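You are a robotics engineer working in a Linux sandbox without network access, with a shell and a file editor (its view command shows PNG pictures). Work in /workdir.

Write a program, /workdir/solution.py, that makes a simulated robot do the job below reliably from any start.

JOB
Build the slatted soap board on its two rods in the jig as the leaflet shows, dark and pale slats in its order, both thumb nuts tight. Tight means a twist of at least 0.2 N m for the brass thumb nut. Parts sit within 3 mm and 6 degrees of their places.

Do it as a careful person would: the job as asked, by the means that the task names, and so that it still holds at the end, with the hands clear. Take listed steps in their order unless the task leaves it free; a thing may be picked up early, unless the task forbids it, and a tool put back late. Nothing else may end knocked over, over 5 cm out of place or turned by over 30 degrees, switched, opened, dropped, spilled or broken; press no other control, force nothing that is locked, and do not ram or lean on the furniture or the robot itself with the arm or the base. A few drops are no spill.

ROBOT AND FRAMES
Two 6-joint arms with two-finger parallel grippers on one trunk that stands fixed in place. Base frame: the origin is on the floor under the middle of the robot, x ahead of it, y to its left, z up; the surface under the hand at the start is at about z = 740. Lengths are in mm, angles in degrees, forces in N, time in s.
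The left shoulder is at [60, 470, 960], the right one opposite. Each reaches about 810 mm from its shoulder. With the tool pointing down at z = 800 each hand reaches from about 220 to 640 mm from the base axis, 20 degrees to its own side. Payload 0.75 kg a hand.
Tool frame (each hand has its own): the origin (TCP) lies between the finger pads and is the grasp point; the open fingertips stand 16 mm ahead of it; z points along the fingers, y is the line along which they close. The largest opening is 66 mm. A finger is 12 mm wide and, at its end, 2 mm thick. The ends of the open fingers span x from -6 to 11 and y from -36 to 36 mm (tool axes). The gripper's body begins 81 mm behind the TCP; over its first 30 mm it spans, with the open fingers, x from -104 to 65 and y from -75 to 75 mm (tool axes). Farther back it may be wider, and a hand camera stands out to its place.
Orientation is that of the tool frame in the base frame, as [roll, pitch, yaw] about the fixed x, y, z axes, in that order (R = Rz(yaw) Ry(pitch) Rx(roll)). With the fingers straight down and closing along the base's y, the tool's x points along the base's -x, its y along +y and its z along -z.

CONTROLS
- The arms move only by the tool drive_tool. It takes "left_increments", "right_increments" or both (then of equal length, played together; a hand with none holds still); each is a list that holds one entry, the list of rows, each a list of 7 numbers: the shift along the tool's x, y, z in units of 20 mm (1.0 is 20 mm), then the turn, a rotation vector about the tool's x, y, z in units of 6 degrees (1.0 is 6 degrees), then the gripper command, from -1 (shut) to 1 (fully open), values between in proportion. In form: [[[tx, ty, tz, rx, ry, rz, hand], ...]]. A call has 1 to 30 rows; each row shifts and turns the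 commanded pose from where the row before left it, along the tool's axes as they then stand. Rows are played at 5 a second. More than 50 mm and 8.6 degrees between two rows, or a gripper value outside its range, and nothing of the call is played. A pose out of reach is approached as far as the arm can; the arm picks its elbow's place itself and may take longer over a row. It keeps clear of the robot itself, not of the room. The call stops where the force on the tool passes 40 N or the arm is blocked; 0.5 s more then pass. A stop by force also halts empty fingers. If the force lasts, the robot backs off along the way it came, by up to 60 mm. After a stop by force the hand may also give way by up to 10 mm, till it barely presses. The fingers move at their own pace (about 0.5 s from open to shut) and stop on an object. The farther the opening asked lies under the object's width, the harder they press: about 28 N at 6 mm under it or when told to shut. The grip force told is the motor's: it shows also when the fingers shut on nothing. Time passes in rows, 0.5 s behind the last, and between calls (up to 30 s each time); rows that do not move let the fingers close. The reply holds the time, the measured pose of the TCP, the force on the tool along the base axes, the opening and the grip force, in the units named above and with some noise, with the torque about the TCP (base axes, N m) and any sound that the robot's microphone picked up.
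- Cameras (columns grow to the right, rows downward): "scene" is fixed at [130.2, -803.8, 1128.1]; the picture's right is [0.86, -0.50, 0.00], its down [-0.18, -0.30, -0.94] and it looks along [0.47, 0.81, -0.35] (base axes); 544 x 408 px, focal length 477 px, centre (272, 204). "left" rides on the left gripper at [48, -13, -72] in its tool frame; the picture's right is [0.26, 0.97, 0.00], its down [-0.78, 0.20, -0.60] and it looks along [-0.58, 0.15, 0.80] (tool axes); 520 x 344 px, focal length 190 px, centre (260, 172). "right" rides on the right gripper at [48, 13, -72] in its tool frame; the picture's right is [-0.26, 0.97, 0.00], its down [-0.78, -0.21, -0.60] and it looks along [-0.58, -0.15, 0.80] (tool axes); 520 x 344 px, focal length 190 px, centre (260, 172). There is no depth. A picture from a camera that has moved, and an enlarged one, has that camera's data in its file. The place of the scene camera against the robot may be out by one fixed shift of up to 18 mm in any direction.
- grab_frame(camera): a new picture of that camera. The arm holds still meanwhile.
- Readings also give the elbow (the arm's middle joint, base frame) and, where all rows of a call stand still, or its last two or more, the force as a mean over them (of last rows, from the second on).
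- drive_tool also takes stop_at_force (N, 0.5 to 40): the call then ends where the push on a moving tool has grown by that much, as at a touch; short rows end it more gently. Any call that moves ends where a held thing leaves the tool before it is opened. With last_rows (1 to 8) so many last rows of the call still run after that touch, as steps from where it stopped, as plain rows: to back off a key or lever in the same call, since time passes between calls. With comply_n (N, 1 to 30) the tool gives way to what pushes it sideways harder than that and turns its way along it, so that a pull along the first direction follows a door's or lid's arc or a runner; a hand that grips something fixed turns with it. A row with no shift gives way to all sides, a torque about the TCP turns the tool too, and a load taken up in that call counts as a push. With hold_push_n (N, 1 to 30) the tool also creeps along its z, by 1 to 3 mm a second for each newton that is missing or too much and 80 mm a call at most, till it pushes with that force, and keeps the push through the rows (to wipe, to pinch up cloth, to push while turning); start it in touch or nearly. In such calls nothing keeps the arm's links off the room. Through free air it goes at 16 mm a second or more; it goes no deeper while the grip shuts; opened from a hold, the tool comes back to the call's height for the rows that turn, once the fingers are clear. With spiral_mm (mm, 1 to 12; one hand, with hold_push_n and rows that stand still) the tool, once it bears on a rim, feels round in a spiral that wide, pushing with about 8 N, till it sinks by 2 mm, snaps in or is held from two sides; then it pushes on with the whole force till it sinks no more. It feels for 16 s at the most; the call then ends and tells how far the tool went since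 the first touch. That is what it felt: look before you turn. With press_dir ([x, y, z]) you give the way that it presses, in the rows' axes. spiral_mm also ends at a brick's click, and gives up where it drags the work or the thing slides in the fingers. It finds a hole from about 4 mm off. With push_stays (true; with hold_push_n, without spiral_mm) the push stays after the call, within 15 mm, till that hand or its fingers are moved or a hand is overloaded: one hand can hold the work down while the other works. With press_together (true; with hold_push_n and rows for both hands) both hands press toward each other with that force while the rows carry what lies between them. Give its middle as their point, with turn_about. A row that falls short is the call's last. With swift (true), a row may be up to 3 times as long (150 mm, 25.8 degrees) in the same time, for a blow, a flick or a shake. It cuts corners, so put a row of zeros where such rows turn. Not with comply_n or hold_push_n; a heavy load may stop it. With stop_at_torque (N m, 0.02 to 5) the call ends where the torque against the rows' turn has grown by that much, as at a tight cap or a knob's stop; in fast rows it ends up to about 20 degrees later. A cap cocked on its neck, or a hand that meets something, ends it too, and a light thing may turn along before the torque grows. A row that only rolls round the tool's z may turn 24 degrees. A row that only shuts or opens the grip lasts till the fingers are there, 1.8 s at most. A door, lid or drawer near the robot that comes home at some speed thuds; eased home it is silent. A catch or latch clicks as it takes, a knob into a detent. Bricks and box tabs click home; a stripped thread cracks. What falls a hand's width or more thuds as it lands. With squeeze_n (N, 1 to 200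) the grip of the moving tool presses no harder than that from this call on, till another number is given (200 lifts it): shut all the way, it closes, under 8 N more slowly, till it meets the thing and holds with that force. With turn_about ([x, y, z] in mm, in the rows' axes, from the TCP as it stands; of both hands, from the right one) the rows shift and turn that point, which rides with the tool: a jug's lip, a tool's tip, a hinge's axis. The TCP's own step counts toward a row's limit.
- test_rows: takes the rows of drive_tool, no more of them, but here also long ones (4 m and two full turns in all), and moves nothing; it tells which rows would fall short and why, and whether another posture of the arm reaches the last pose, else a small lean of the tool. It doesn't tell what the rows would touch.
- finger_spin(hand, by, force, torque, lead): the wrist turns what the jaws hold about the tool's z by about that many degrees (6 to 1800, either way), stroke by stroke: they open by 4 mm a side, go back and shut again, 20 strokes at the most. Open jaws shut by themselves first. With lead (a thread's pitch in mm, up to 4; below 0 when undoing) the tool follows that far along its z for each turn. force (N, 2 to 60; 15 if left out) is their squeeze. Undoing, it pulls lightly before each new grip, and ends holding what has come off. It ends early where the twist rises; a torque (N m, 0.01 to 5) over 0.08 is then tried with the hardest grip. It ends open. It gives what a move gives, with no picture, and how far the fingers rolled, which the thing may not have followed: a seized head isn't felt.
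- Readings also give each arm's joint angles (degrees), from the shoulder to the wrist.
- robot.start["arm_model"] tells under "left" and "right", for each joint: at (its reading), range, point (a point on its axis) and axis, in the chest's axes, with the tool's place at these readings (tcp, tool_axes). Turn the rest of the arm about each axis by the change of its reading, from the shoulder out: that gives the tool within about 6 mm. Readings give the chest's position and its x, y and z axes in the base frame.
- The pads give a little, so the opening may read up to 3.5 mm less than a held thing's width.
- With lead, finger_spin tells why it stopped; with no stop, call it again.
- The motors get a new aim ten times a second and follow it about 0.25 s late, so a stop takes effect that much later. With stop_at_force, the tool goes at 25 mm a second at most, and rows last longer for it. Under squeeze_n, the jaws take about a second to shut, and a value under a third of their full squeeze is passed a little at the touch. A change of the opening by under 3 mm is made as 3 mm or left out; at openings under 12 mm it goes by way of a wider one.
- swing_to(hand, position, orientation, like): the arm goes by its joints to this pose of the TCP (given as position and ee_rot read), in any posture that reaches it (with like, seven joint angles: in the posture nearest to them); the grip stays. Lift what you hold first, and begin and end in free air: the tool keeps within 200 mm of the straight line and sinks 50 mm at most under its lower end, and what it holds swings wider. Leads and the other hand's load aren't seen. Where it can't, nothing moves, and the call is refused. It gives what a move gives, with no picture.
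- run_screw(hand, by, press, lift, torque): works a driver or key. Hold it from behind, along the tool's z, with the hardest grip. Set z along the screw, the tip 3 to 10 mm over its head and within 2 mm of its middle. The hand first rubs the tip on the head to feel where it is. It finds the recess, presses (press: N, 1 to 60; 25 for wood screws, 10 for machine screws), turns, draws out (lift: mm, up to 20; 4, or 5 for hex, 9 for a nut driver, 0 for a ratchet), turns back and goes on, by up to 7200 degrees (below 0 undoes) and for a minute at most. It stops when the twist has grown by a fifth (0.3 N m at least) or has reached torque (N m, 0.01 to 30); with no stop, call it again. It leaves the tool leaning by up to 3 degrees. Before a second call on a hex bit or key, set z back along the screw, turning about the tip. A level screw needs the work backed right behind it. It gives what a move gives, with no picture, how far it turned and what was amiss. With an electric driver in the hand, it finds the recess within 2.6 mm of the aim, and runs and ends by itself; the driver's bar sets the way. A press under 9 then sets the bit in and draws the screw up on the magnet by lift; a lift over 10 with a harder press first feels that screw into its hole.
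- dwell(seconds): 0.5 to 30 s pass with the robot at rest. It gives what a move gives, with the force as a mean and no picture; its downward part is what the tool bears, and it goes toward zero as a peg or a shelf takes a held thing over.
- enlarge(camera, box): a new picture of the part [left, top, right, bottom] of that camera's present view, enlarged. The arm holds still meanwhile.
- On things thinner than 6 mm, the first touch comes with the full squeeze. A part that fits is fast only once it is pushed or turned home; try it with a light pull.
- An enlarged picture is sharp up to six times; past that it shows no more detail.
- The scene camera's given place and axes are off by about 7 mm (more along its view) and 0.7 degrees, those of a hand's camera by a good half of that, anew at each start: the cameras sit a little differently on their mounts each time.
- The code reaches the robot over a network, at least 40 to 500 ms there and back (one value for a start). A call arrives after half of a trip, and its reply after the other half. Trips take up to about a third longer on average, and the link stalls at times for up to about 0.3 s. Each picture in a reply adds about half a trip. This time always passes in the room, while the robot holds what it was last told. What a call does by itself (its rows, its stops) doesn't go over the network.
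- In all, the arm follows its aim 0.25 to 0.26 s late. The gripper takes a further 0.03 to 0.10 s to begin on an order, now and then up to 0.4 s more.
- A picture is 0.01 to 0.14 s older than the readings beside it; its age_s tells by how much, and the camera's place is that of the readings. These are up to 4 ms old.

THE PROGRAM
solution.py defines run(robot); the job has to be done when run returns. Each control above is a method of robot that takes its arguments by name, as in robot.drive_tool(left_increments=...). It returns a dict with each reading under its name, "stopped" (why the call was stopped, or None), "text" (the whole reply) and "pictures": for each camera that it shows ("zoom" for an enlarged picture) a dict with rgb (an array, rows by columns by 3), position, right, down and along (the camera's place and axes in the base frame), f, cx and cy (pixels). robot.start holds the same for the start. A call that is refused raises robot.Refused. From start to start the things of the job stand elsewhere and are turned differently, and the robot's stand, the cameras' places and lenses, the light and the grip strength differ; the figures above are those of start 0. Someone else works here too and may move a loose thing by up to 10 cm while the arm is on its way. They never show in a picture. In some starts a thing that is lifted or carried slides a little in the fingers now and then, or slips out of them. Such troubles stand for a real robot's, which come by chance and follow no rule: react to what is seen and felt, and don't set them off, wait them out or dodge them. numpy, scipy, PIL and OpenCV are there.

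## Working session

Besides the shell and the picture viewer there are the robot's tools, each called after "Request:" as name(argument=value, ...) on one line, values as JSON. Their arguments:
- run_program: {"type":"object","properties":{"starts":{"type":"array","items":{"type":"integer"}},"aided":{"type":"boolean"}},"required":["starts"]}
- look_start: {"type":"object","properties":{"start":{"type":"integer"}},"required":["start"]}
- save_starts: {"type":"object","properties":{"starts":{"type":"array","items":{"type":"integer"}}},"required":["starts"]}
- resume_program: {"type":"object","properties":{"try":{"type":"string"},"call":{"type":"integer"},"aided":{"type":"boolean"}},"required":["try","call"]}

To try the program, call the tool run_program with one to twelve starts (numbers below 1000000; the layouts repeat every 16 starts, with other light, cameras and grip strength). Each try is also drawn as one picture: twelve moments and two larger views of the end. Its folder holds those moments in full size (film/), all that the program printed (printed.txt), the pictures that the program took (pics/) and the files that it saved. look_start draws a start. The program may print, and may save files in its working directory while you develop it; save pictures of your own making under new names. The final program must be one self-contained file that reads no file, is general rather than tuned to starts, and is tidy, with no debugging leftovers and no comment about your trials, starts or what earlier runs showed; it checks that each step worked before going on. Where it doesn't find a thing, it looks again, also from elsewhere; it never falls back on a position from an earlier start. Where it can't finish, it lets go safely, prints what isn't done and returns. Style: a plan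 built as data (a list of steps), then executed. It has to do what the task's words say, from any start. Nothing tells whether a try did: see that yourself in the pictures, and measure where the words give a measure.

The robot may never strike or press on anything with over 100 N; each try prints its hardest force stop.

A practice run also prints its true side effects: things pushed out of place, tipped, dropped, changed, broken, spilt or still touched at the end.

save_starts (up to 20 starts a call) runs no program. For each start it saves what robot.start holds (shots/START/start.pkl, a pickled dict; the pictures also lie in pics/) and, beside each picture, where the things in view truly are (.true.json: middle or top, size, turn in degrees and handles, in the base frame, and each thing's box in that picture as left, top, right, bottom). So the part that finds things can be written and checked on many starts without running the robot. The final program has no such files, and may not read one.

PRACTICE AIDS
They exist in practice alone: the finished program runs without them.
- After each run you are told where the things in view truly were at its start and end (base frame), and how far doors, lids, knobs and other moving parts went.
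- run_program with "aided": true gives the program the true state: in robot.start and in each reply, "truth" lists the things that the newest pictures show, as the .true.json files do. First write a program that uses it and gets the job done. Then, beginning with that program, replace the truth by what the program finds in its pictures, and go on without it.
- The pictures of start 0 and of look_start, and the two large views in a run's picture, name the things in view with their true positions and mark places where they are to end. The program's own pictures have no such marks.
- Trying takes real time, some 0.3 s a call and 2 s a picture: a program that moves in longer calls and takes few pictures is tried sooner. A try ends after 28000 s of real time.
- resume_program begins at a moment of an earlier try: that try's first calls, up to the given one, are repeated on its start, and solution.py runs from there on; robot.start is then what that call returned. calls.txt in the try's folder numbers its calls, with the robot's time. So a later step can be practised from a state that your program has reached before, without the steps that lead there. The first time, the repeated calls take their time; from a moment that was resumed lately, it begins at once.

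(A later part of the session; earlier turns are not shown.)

View /tmp/b.png

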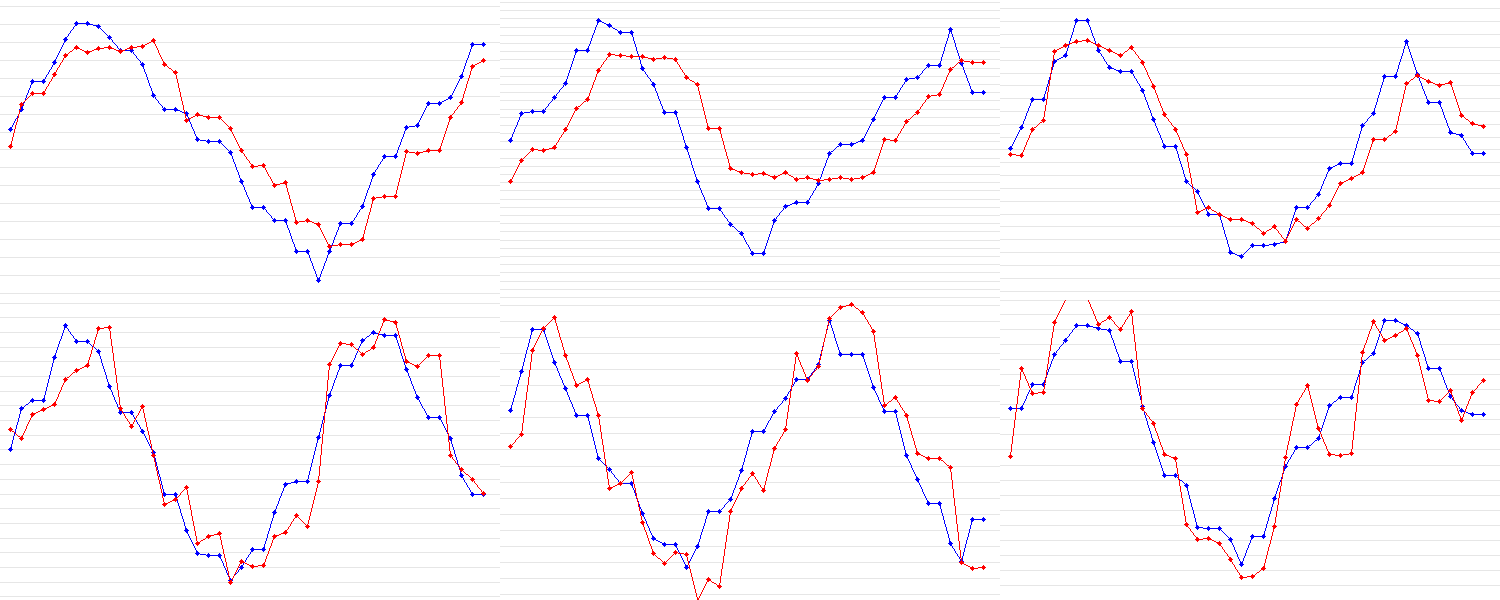

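```bash
cd /workdir; wc -l src/* dev/*.py; cat src/10_base.py
```

```text
   205 src/10_base.py
   233 src/20_vision.py
   169 src/30_calibration.py
   261 src/40_parts.py
   191 src/50_arm.py
   193 src/60_cell.py
  1252 dev/S.py
    19 dev/band.py
    33 dev/base0.py
    19 dev/cmdlog.py
    23 dev/col.py
    16 dev/dry.py
    52 dev/e1.py
    19 dev/e2.py
    11 dev/ed.py
    88 dev/ef.py
    59 dev/ef2.py
    28 dev/fake.py
    66 dev/fing.py
    12 dev/g.py
    47 dev/kf.py
    29 dev/kin0.py
    62 dev/lib0.py
    34 dev/logrobot.py
     6 dev/mk.py
    30 dev/ov.py
     8 dev/t1.py
    21 dev/tcal.py
    22 dev/tdet.py
    21 dev/top.py
    22 dev/u.py
  3251 total
"""Builds the slatted soap board on the two rods of its jig.

Lengths are in mm and angles in degrees.  Poses are 4 x 4 matrices in the jig's frame: its origin
lies on the floor under the middle of the jig, x points away from the robot and y along the jig.
The arms are calibrated while they work, from the edges of the mat and the jig in every picture.
"""
from dataclasses import dataclass, field

import cv2
import numpy as np
from scipy.spatial.transform import Rotation

# ---------------------------------------------------------------------------------------------
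# Sizes of the workplace and the parts

TABLE_Z, MAT_Z, TABLE_FRONT = 740.0, 748.0, -230.0
MAT_LOW, MAT_HIGH = np.array([-190.0, -360.0]), np.array([130.0, 420.0])
RAIL = (28.0, 110.0)                    # half width and half length over both rails
STOP = (20.0, 130.3, 142.3)             # end stops: half width, inner and outer face
JIG_TOP = MAT_Z + 14.0
ROD_Y = {"right": -95.0, "left": 95.0}
ROD_RADIUS, ROD_TOP = 3.0, 915.0
SLAT = np.array([130.0, 12.0, 9.0])     # half sizes
HOLE_AT, HOLE_RADIUS = 95.0, 3.6
ROUND = {"spacer": (9.0, 5.0), "nut": (13.0, 7.5)}      # radius and half height
HANDLE_HALF_WIDTH, HANDLE_THICK = 9.0, 3.0
HANDLE_LINE = np.array([[-107, 3], [-57, 3], [-38, 31], [38, 31], [57, 3], [107, 3.0]])
LEAFLET_FRONT = 158.0                   # it leans back from no nearer than this
STAND_FRONT, STAND_TOP = 180.0, 835.0   # the robot's own stand, base frame
LAYER = 2 * SLAT[2] + 2 * ROUND["spacer"][1]
X, Y, Z = np.eye(3)
OTHER = {"left": "right", "right": "left"}


class Trouble(Exception):
    """A step went wrong and may be tried again."""


# ---------------------------------------------------------------------------------------------
# Geometry


def turn(vector):
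    """Rotation matrix of a rotation vector."""
    return cv2.Rodrigues(np.radians(np.asarray(vector, float)))[0]


def turn_of(matrix):
    """Rotation vector of a rotation matrix."""
    return Rotation.from_matrix(matrix).as_rotvec(degrees=True)


def spin(axis, angle):
    """Rotation matrices about the axis 0, 1 or 2, for one angle or an array of them."""
    angle = np.radians(angle)
    i, j = (axis + 1) % 3, (axis + 2) % 3
    out = np.zeros(np.shape(angle) + (3, 3))
    out[..., axis, axis] = 1
    out[..., i, i] = out[..., j, j] = np.cos(angle)
    out[..., j, i], out[..., i, j] = np.sin(angle), -np.sin(angle)
    return out


def pose(position=(0, 0, 0), rotation=np.eye(3)):
    position = np.asarray(position, float)
    out = np.zeros(np.broadcast_shapes(position.shape[:-1], rotation.shape[:-2]) + (4, 4))
    out[..., :3, :3], out[..., :3, 3], out[..., 3, 3] = rotation, position, 1
    return out


def inverse(frame):
    return np.linalg.inv(frame)


def carry(frame, points):
    """Points given in a frame (or in each of many frames), in the frame's parent."""
    points = np.asarray(points, float)
    if points.ndim == 1:
        return frame[..., :3, :3] @ points + frame[..., :3, 3]
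    return points @ np.swapaxes(frame[..., :3, :3], -1, -2) + frame[..., None, :3, 3]


def shifted(frame, offset):
    out = frame.copy()
    out[..., :3, 3] += offset
    return out


def nudged(frame, step):
    """The frame shifted by step[:3] and turned about its own origin by step[3:]."""
    return pose(frame[:3, 3] + step[:3], turn(step[3:]) @ frame[:3, :3])


def unit(vector):
    return vector / np.maximum(np.linalg.norm(vector, axis=-1, keepdims=True), 1e-9)


def angle_between(a, b):
    return np.degrees(np.arccos(np.clip(np.sum(unit(a) * unit(b), axis=-1), -1, 1)))


def leaning(heading, tilt):
    """Tool axes: fingers down, tilted towards the heading; a positive tilt has the camera on top."""
    return spin(2, heading) @ spin(1, 180.0 - np.asarray(tilt, float)) @ spin(2, 180.0)


# ---------------------------------------------------------------------------------------------
# Kinematics, in the base frame

UPPER_ARM, ELBOW_OFFSET, FOREARM, WRIST = 305.85, 11.227, 300.0, 200.0
SHOULDER = {"left": np.array([60.0, 470.0, 960.3]), "right": np.array([60.0, -470.0, 960.3])}
JOINT_SIGN = {"left": np.array([-1, 1, 1, -1, 1, -1]), "right": np.ones(6)}
JOINT_LOW = np.array([-120.0, -60.0, 20.0, -168.0, -98.0, -168.0])
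JOINT_HIGH = np.array([120.0, 66.0, 165.0, 168.0, 98.0, 168.0])


def linkage(hand, q):
    """A point on each joint's axis, the axes and the tool's pose, for one posture or many."""
    q = np.asarray(q, float)
    base = spin(2, q[..., 0])
    upper = base @ spin(1, q[..., 1] + ELBOW_OFFSET)
    fore = base @ spin(1, q[..., 1] + q[..., 2])
    rolled = fore @ spin(2, q[..., 3])
    tool = rolled @ spin(1, q[..., 4]) @ spin(2, q[..., 5])
    elbow = SHOULDER[hand] + UPPER_ARM * upper[..., 2]
    wrist = elbow + FOREARM * fore[..., 2]
    shoulder = np.broadcast_to(SHOULDER[hand], elbow.shape)
    points = np.stack([shoulder, shoulder, elbow, wrist, wrist, wrist], -2)
    axes = np.stack([base[..., 2], base[..., 1], base[..., 1], fore[..., 2], rolled[..., 1],
                     tool[..., 2]], -2)
    return points, axes, pose(wrist + WRIST * tool[..., 2], tool)


def forward(hand, q):
    return linkage(hand, q)[2]


def backward(hand, tool, near):
    """Joint angles for tool poses, with the wrist bent the way that is nearer to a posture.

    They are NaN where a pose is out of reach.
    """
    wrist = tool[..., :3, 3] - WRIST * tool[..., :3, 2] - SHOULDER[hand]
    cosine = (np.sum(wrist ** 2, -1) - UPPER_ARM ** 2 - FOREARM ** 2) / (2 * UPPER_ARM * FOREARM)
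    bend = np.arccos(np.where(np.abs(cosine) < 1, cosine, np.nan))
    lift = (np.arctan2(np.hypot(wrist[..., 0], wrist[..., 1]), wrist[..., 2])
            - np.arctan2(FOREARM * np.sin(bend), UPPER_ARM + FOREARM * np.cos(bend)))
    heading = np.degrees(np.arctan2(wrist[..., 1], wrist[..., 0]))
    lift, bend = np.degrees(lift) - ELBOW_OFFSET, np.degrees(bend) + ELBOW_OFFSET
    rest = np.swapaxes(spin(2, heading) @ spin(1, lift + bend), -1, -2) @ tool[..., :3, :3]
    one, other = (np.stack([
        heading, lift, bend, np.degrees(np.arctan2(way * rest[..., 1, 2], way * rest[..., 0, 2])),
        way * np.degrees(np.arccos(np.clip(rest[..., 2, 2], -1, 1))),
        np.degrees(np.arctan2(way * rest[..., 2, 1], -way * rest[..., 2, 0]))], -1) for way in (1, -1))
    far = [np.abs(q - near)[..., 3:].max(-1) + 12 * np.maximum(np.abs(q[..., [3, 5]]).max(-1) - 155, 0)
           for q in (one, other)]
    return np.where((far[0] <= far[1])[..., None], one, other)


def joint_rooms(q):
    """Degrees left to each joint's limit, and to a wrist that is too straight to steer."""
    room = np.minimum(q - JOINT_LOW, JOINT_HIGH - q)
    room[..., 4] = np.minimum(room[..., 4], np.abs(q[..., 4]) - 12)
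    return np.nan_to_num(room, nan=-99.0)


def jacobian(hand, q, point):
    """Shift of a point on the hand and turn of the hand for one degree of each joint."""
    points, axes, _ = linkage(hand, q)
    return np.vstack([np.radians(np.cross(axes, point - points)).T, axes.T])


def gravity_torque(hand, q):
    """Rough torque of the arm's own weight on each joint, N m."""
    points, axes, tool = linkage(hand, q)
    shoulder, elbow, wrist = (points[..., i, :] for i in (1, 2, 3))
    links = ((0.80, 0.32 * shoulder + 0.68 * elbow, 2), (0.75, 0.4 * elbow + 0.6 * wrist, 3),
             (0.75, carry(tool, [-10, 0, -100]), 6))
    torque = 0.0
    for mass, centre, joints in links:
        moment = np.cross(centre[..., None, :] - points, -9.81e-3 * mass * Z)
        torque = torque + np.sum(moment * axes, -1) * (np.arange(6) < joints)
    return torque


def read_tool(hand, reply):
    rotation = Rotation.from_euler("xyz", reply[hand + "_ee_rot"], degrees=True).as_matrix()
    return pose(reply[hand + "_position"], rotation)


def refine_joints(hand, q, tool, angle_noise, joint_noise):
    """Joint angles that agree with the rounded reading q and with a read pose of the tool."""
    for _ in range(2):
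        model = forward(hand, q)
        weight = np.r_[[1 / 0.07] * 3, [1 / angle_noise] * 3]
        error = np.r_[tool[:3, 3] - model[:3, 3], turn_of(tool[:3, :3] @ model[:3, :3].T)]
        matrix = np.vstack([jacobian(hand, q, model[:3, 3]) * weight[:, None],
                            np.eye(6) / joint_noise])
        q = q + np.linalg.lstsq(matrix, np.r_[error * weight, np.zeros(6)], rcond=None)[0]
    return q


def read_joints(hand, reply):
    q = np.array(reply[hand + "_joint angles"], float)[[0, 1, 3, 4, 5, 6]] * JOINT_SIGN[hand]
    return refine_joints(hand, q, read_tool(hand, reply), 0.04, 0.1)
```

```bash
cd /workdir; cat src/20_vision.py src/30_calibration.py
```

```text
# ---------------------------------------------------------------------------------------------
# Pictures and edges

ANY, TEAL, NOT_TEAL, WOOD, NOT_WOOD, LIGHT, BLACK, NOT_BLACK, BARE, DULL = range(10)
MAT_COLOUR = np.array([123.0, 156.0, 156.0])


def chroma(rgb):
    """Red and blue against green, on a log scale, and the brightness."""
    rgb = rgb + 6.0
    return np.log(rgb[..., 0] / rgb[..., 1]), np.log(rgb[..., 2] / rgb[..., 1]), rgb.mean(-1)


def colour_classes(rgb):
    """For each colour, whether it belongs to each of the classes above (last axis)."""
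    red, blue, level = chroma(rgb)
    teal = (red < -0.125) & (level > 30)
    wood = (red - blue > 0.31) & (red > -0.06)
    plain = ~teal & ~wood
    black = plain & (level < 100)
    return np.stack([level > 0, teal, ~teal, wood, ~wood, plain & (level > 95), black, ~black,
                     plain & (level > 55), plain & (level < 135)], -1)


def white_balance(data):
    """Gains that give the mat its usual colour in a camera's pictures."""
    rgb = cv2.blur(np.asarray(data["rgb"], np.float32), (5, 5))
    red, blue, level = chroma(rgb)
    teal = (red < -0.11) & (np.abs(blue) < 0.12) & (level > 70)
    return MAT_COLOUR / np.percentile(rgb[teal], 60, axis=0) if teal.sum() > 500 else np.ones(3)


class Picture:
    """One picture; `camera` is the best known pose of its camera in the jig's frame."""

    def __init__(self, data, hand=None, gains=1.0):
        self.hand = hand
        self.rgb = cv2.GaussianBlur(np.asarray(data["rgb"] * gains, np.float32), (0, 0), 0.6)
        self.f, self.centre = float(data["f"]), np.array([data["cx"], data["cy"]], float)
        u, _, v = np.linalg.svd(np.column_stack([data["right"], data["down"], data["along"]]))
        self.told = pose(data["position"], u @ v)
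        self.camera = self.told
        self.hidden = np.zeros(self.rgb.shape[:2], np.uint8)
        self.size = np.array(self.rgb.shape[1::-1])

    def local(self, points):
        return (np.asarray(points, float) - self.camera[:3, 3]) @ self.camera[:3, :3]

    def project(self, points):
        local = self.local(points)
        return self.centre + self.f * local[..., :2] / np.maximum(local[..., 2:], 1.0)

    def on_level(self, pixels, height):
        """Where the rays of the pixels meet a level plane."""
        flat = (np.asarray(pixels, float) - self.centre) / self.f
        rays = np.concatenate([flat, np.ones_like(flat[..., :1])], -1) @ self.camera[:3, :3].T
        reach = (height - self.camera[2, 3]) / np.minimum(rays[..., 2:], -1e-3)
        return self.camera[:3, 3] + rays * reach

    def sample(self, pixels, image=None):
        grid = np.clip(pixels - 0.5, -5, 5000).astype(np.float32)
        image = self.rgb if image is None else image
        return cv2.remap(image, grid[..., 0], grid[..., 1], cv2.INTER_LINEAR,
                         borderMode=cv2.BORDER_REPLICATE)

    def shows(self, pixels, border=3):
        """Whether pixels lie in the picture and not behind the hand or its load."""
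        inside = np.all((pixels > border) & (pixels < self.size - border), -1)
        index = np.clip(pixels, 0, self.size - 1).astype(int)
        return inside & (self.hidden[index[..., 1], index[..., 0]] == 0)

    def visible(self, edges):
        return edges[self.shows(self.project(edges[:, :3]))]

    def outline(self, points, margin=0):
        """Mask of the convex outline of the points."""
        mask = np.zeros_like(self.hidden)
        points = points[self.local(points)[:, 2] > 3]
        if len(points) > 2:
            hull = cv2.convexHull(np.clip(self.project(points) - 0.5, -2e4, 2e4)
                                  .round().astype(np.int32))
            cv2.fillConvexPoly(mask, hull, 1)
            if margin:
                cv2.polylines(mask, [hull], True, 1, 2 * int(margin) + 1)
        return mask


def edge_line(a, b, outward, inner, outer, step=5.0):
    """Samples of a straight edge.  A row holds point, tangent, outward way and two classes."""
    a, b = np.asarray(a, float), np.asarray(b, float)
    count = max(2, int(np.linalg.norm(b - a) / step))
    rows = np.empty((count, 11))
    rows[:, :3] = a + (b - a) * ((np.arange(count) + 0.5) / count)[:, None]
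    rows[:, 3:6], rows[:, 6:9], rows[:, 9:] = unit(b - a), outward, (inner, outer)
    return rows


def edge_ring(centre, radius, inner, outer, count=40):
    """Samples of a circle about the z axis."""
    angle = np.arange(count) * 2 * np.pi / count
    radial = np.column_stack([np.cos(angle), np.sin(angle), 0 * angle])
    return np.column_stack([centre + radius * radial, np.cross(Z, radial), radial,
                            np.tile((inner, outer), (count, 1))])


def edges_in(frame, edges):
    out = edges.copy()
    out[:, :3] = carry(frame, edges[:, :3])
    out[:, 3:6], out[:, 6:9] = edges[:, 3:6] @ frame[:3, :3].T, edges[:, 6:9] @ frame[:3, :3].T
    return out


def box_outline(low, high, eye, inner, outer, sides=range(4), inset=2.0, step=5.0, near=True):
    """The level edges of an upright box that bound it as seen from the eye."""
    rows = []
    for side in sides:
        axis, other, top = side // 2, 1 - side // 2, side % 2
        outward = np.eye(3)[axis] * (1 if top else -1)
        a, b = np.zeros(3), np.zeros(3)
        a[axis] = b[axis] = (high if top else low)[axis]
        a[other], b[other] = low[other] + inset, high[other] - inset
        facing = (eye - a) @ outward > 0
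        a[2] = b[2] = low[2] if facing and near else high[2]
        if not facing:
            rows.append(edge_line(a, b, outward, inner, outer, step))
        elif near:
            rows.append(edge_line(a, b, outward, inner, outer, step))
        else:
            rows.append(edge_line(a, b, outward, inner, ANY, step))
    return np.vstack(rows)


def edge_normals(picture, edges):
    """Where the edge samples should show, with their tangents and outward normals there."""
    points = edges[:, :3]
    pixels = picture.project(points)
    tangent = unit(picture.project(points + 0.1 * edges[:, 3:6]) - pixels)
    normal = tangent[:, ::-1] * [-1, 1]
    outward = picture.project(points + 0.1 * edges[:, 6:9]) - pixels
    return pixels, tangent, normal * np.sign(np.sum(outward * normal, 1))[:, None]


def edge_offsets(picture, edges, reach):
    """Pixels from each sample to the step in colour across it; NaN where there is none."""
    pixels, tangent, normal = edge_normals(picture, edges)
    each, reach = np.arange(len(edges)), reach[:, None]
    steps = np.arange(-int(2 * reach.max()) - 6, int(2 * reach.max()) + 7) / 2
    lines = pixels[:, None] + normal[:, None] * steps[:, None]
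    colours = sum(picture.sample(lines + side * tangent[:, None]) for side in (-1, 0, 1)) / 3
    slope = np.pad(np.linalg.norm(colours[:, 2:] - colours[:, :-2], axis=-1), ((0, 0), (1, 1)))
    classes = colour_classes(colours)
    inner, outer = (classes[each, :, edges[:, k].astype(int)] for k in (9, 10))
    peak = np.zeros(slope.shape, bool)
    peak[:, 5:-5] = (inner[:, :-10] & outer[:, 10:] & (slope[:, 5:-5] >= slope[:, 4:-6])
                     & (slope[:, 5:-5] >= slope[:, 6:-4]) & (slope[:, 5:-5] > 7))
    score = (peak & (np.abs(steps) <= reach)) * np.sqrt(slope) * np.exp(-(steps / reach) ** 2)
    best = np.clip(score.argmax(1), 1, len(steps) - 2)
    before, at, after = (slope[each, best + k] for k in (-1, 0, 1))
    offset = steps[best] + 0.25 * (before - after) / np.minimum(before - 2 * at + after, -1e-6)
    return np.where(score.max(1) > 0, offset, np.nan)


def edge_slopes(picture, edges, pivot):
    """Pixels that each sample moves along its normal for a shift and a turn about the pivot."""
    normal, local = edge_normals(picture, edges)[2], picture.local(edges[:, :3])
    depth = np.maximum(local[:, 2:], 1.0)
    slope = np.hstack([normal / depth, -np.sum(normal * local[:, :2], 1)[:, None] / depth ** 2])
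    slope = picture.f * slope @ picture.camera[:3, :3].T
    return np.hstack([slope, np.radians(np.cross(edges[:, :3] - pivot, slope))])


@dataclass
class Sight:
    """Edges of one rigid thing in one picture, and how the unknowns of a fit move them."""
    picture: Picture
    edges: np.ndarray
    pivot: np.ndarray
    motion: np.ndarray              # shift and turn about the pivot for each unknown
    worth: float = 40.0             # the samples count as so many independent ones at most
    mistakable: float = np.inf      # mm to the next edge that looks alike


def fit_edges(prior, cover, observe, guess=None, rounds=7):
    """Unknowns that bring the edges given by observe(unknowns) onto those in the pictures.

    Returns the unknowns, their covariance and, for each sight, how many samples fit of how many.
    """
    state, doubt = (prior.copy(), cover) if guess is None else (guess, cover / 4)
    known = np.linalg.inv(cover)
    for _ in range(rounds):
        rows, counts = [np.zeros((0, len(prior) + 3))], []
        for sight in observe(state):
            picture, edges = sight.picture, sight.edges
            edges = edges[picture.local(edges[:, :3])[:, 2] > 15]
            slopes = edge_slopes(picture, edges, sight.pivot) @ sight.motion
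            spread = np.sqrt(np.sum(slopes @ doubt * slopes, 1))
            sure = spread * picture.local(edges[:, :3])[:, 2] / picture.f < sight.mistakable / 3
            total, edges, slopes, spread = len(edges), edges[sure], slopes[sure], spread[sure]
            if not len(edges):
                counts.append((0, total))
                continue
            grain = np.sqrt(max(picture.f / 200, 1))
            offsets = edge_offsets(picture, edges, np.minimum(2.5 * spread + 2 * grain, 45))
            found = np.column_stack([slopes, offsets, 0.6 * (spread + grain), np.full(
                len(edges), min(1, sight.worth / len(edges)) / grain ** 2)])
            rows.append(found[np.isfinite(offsets)])
            counts.append((int(np.sum(np.abs(offsets) < 1.2 * grain)), total))
        rows = np.vstack(rows)
        slopes, offsets, scale, share = rows[:, :-3], *rows[:, -3:].T
        step, information = np.zeros(len(prior)), known
        for widening in (3, 2, 1.5, 1, 1):
            weight = share / 0.3 / (1 + ((offsets - slopes @ step) / scale / widening) ** 2) ** 2
            information = known + slopes.T @ (slopes * (weight / np.maximum(scale, 1) ** 2)[:, None])
            step = np.linalg.solve(information, known @ (prior - state)
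                                   + slopes.T @ (weight / np.maximum(scale, 1) ** 2 * offsets))
        state = state + step
        doubt = 0.3 * doubt + 0.7 * np.linalg.inv(information)
    return state, np.linalg.inv(information), np.array(counts)


def best_fit(prior, cover, observe, good=0.8, tries=6):
    """Like fit_edges, but from several starting points if too few of the samples fit."""
    fits, chance = [], np.random.default_rng(1)
    for k in range(tries):
        guess = prior + np.linalg.cholesky(cover) @ chance.normal(size=len(prior)) if k else None
        state, left, counts = fit_edges(prior, cover, observe, guess)
        strain = (state - prior) @ np.linalg.solve(cover, state - prior)
        fits.append((counts[:, 0].sum() - strain, state, left, counts))
        if counts[:, 0].sum() >= good * counts[:, 1].sum():
            break
    return max(fits, key=lambda fit: fit[0])[1:]


# ---------------------------------------------------------------------------------------------
# Calibration

# Sections of one finger in the tool's frame: z, lowest and highest x, inner and outer face.
FINGER = np.array([[16.0, -1.06, 8.43, 0.0, 2.8], [-20.0, -14.1, 16.1, 3.6, 17.5],
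                   [-44.0, -28.0, 29.0, 0.0, 22.0], [-78.0, -21.0, 21.0, -3.0, 22.0]])


def finger_corners(opening, side, sections):
    return np.array([[x, side * (opening / 2 + y), z] for z, *span in FINGER[sections]
                     for y in span[2:] for x in span[:2]])


def finger_edges(eye, opening, side):
    """Outline of a fingertip as seen from the eye, in the tool's frame."""
    corners = finger_corners(opening, side, [0, 1])
    view = unit(corners.mean(0) - eye)
    flat = (corners - eye) / ((corners - eye) @ view)[:, None]
    flat = flat @ np.column_stack([unit(np.cross(view, X)), unit(np.cross(view, Y))])
    hull = cv2.convexHull((1000 * flat).astype(np.float32), returnPoints=False).ravel()
    rows = []
    for a, b in zip(hull, np.roll(hull, -1)):
        if min(a, b) < 4 and (max(a, b) > 3 or a % 2 != b % 2):
            outward = np.cross(corners[b] - corners[a], corners[a] - eye)
            outward = unit(outward * np.sign(outward @ (corners[a] - corners.mean(0))))
            rows.append(edge_line(corners[a], corners[b], outward, BLACK, NOT_BLACK,
                                  0.9 if max(a, b) < 4 else 1.6)[1:-1])
    return np.vstack(rows)


def mat_edges(eye):
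    return box_outline(np.r_[MAT_LOW, TABLE_Z], np.r_[MAT_HIGH, MAT_Z], eye, TEAL, BARE,
                       inset=16.0)


def jig_edges(eye):
    rails, stops = np.array([*RAIL, 0]), np.array([STOP[0], STOP[2], 0])
    return np.vstack([
        box_outline(MAT_Z * Z - rails, JIG_TOP * Z + rails, eye, LIGHT, TEAL, (0, 1), 3, 4, False),
        box_outline(MAT_Z * Z - stops, JIG_TOP * Z + stops, eye, LIGHT, TEAL, (2, 3), 3, 2, False)])


def locate_mat(pictures):
    """Rough place of the jig in the base frame: where the mat best covers what is teal."""
    cell, low = 5.0, np.array([-100.0, -1000.0])
    grid = np.stack(np.meshgrid(np.arange(260), np.arange(400), indexing="ij"), -1) * cell + low
    votes = np.zeros(grid.shape[:2], np.float32)
    for picture in pictures:
        points = np.dstack([grid, np.full(votes.shape, MAT_Z)])
        pixels = picture.project(points)
        classes = colour_classes(picture.sample(pixels))
        seen = picture.shows(pixels) & (picture.local(points)[..., 2] > 50)
        votes += seen * (classes[..., TEAL] - 0.5 * classes[..., LIGHT])
    size = ((MAT_HIGH - MAT_LOW) / cell).astype(int)
    score = cv2.boxFilter(votes, -1, (int(size[1]), int(size[0])), borderType=cv2.BORDER_CONSTANT)
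    return grid[np.unravel_index(score.argmax(), score.shape)] - (MAT_LOW + MAT_HIGH) / 2


class Calibration:
    """Kalman filter for the jig's place and for what the arms' readings do not show.

    The state holds the jig's x, y, z and heading and then, for each arm, six values each for the
    joints' offsets, their give under weight, their wander with posture and the camera's mount.
    """

    OFFSET, GIVE, WANDER, MOUNT = range(4)
    SPREAD = np.array([[0.9, 1.3, 1.3, 2.5, 2.5, 2.5], [0.001, 0.1, 0.2, 0.5, 0.5, 0.001],
                       [0.08, 0.12, 0.12, 0.25, 0.25, 0.25], [4.0, 4.0, 4.0, 0.35, 0.35, 0.35]])
    WANDER_SPAN = 60.0

    def __init__(self, start):
        self.gains = {name: white_balance(data) for name, data in start["pictures"].items()}
        pictures = {name: Picture(data, gains=self.gains[name])
                    for name, data in start["pictures"].items()}
        self.posture = {hand: read_joints(hand, start) for hand in SHOULDER}
        self.lens = {hand: inverse(forward(hand, q)) @ pictures[hand].told
                     for hand, q in self.posture.items()}
        self.state = np.r_[locate_mat(pictures.values()), np.zeros(50)]
        self.cover = np.diag(np.r_[15.0, 15.0, 0.5, 0.3, np.tile(self.SPREAD.ravel(), 2)] ** 2)

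    @staticmethod
    def span(hand, kind):
        return np.arange(6) + 4 + 6 * kind + (24 if hand == "right" else 0)

    def jig(self):
        return pose(self.state[:3], spin(2, self.state[3]))

    def kept(self, hand, q):
        """Share of the last seen wander that still holds at a posture."""
        away = np.linalg.norm(q - self.posture[hand], axis=-1, keepdims=True)
        return np.exp(-np.nan_to_num(away) / self.WANDER_SPAN)

    def bias(self, hand, q):
        offset, give, wander = (self.state[self.span(hand, kind)] for kind in range(3))
        return offset + give * gravity_torque(hand, q) + wander * self.kept(hand, q)

    def tool(self, hand, q):
        """True pose of the tool at read joint angles."""
        return inverse(self.jig()) @ forward(hand, q + self.bias(hand, q))

    def joints(self, hand, tool, near):
        """Read joint angles at which the tool truly has a pose."""
        q = backward(hand, self.jig() @ tool, near)
        return q - self.bias(hand, q - self.bias(hand, q))

    def mount(self, hand):
        return nudged(self.lens[hand], self.state[self.span(hand, self.MOUNT)])

    def jacobian(self, hand, q, point):
        """Shift of a point that rides on the hand, and its turn, for one degree of each joint."""
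        matrix = jacobian(hand, q + self.bias(hand, q), carry(self.jig(), point))
        return np.kron(np.eye(2), self.jig()[:3, :3].T) @ matrix

    def camera_motion(self, hand, q):
        """How the state moves the camera: against the jig, and against its own fingers."""
        tool = self.tool(hand, q)
        eye = carry(tool, self.mount(hand)[:3, 3])
        own = np.zeros((6, len(self.state)))
        own[:, self.span(hand, self.MOUNT)] = np.kron(np.eye(2), tool[:3, :3])
        whole, joints = own.copy(), self.jacobian(hand, q, eye)
        whole[:, self.span(hand, self.OFFSET)] = whole[:, self.span(hand, self.WANDER)] = joints
        whole[:, self.span(hand, self.GIVE)] = joints * gravity_torque(hand, q)
        whole[:3, :3] = -self.jig()[:3, :3].T
        whole[:, 3] = -np.r_[np.radians(np.cross(Z, eye)), Z]
        return whole, own

    def wander(self, hand, q):
        """Lets the wander fade and grow uncertain for the way from the last picture."""
        kept, span = 0.98 * self.kept(hand, q)[0], self.span(hand, self.WANDER)
        self.state[span] *= kept
        self.cover[span] *= kept
        self.cover[:, span] *= kept
        self.cover[span, span] += (1 - kept ** 2) * self.SPREAD[self.WANDER] ** 2
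        self.posture[hand] = q

    def absorb(self, picture, q, opening, landmarks, cover_up):
        """Learns from a hand camera's picture and sets the picture's camera.

        landmarks(eye) gives edges of the workplace, each with the distance to a like one;
        cover_up(picture) gives the mask of things that stand before them.
        """
        hand = picture.hand
        q = refine_joints(hand, q, picture.told @ inverse(self.lens[hand]), 0.01, 0.3)
        self.wander(hand, q)

        def observe(state):
            self.state = state
            picture.tool = self.tool(hand, q)
            picture.camera = picture.tool @ self.mount(hand)
            eye, (whole, own) = picture.camera[:3, 3], self.camera_motion(hand, q)
            picture.hidden[:] = 0
            tips = picture.visible(edges_in(picture.tool, np.vstack(
                [finger_edges(self.mount(hand)[:3, 3], opening, side) for side in (-1, 1)])))
            for side in (-1, 1):
                for k in range(len(FINGER) - 1):
                    corners = carry(picture.tool, finger_corners(opening, side, [k, k + 1]))
                    picture.hidden |= picture.outline(corners, 2 + 5 * k)
            fingers = picture.hidden.copy()
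            picture.hidden |= cover_up(picture)
            sights = [Sight(picture, picture.visible(edges), eye, -whole, mistakable=apart)
                      for edges, apart in landmarks(eye)]
            picture.hidden = fingers
            return sights + [Sight(picture, tips, eye, -own, worth=15 * (opening > 30))]

        state, self.cover, counts = best_fit(self.state, self.cover, observe)
        observe(state)
        picture.q, picture.counts = q, counts
```

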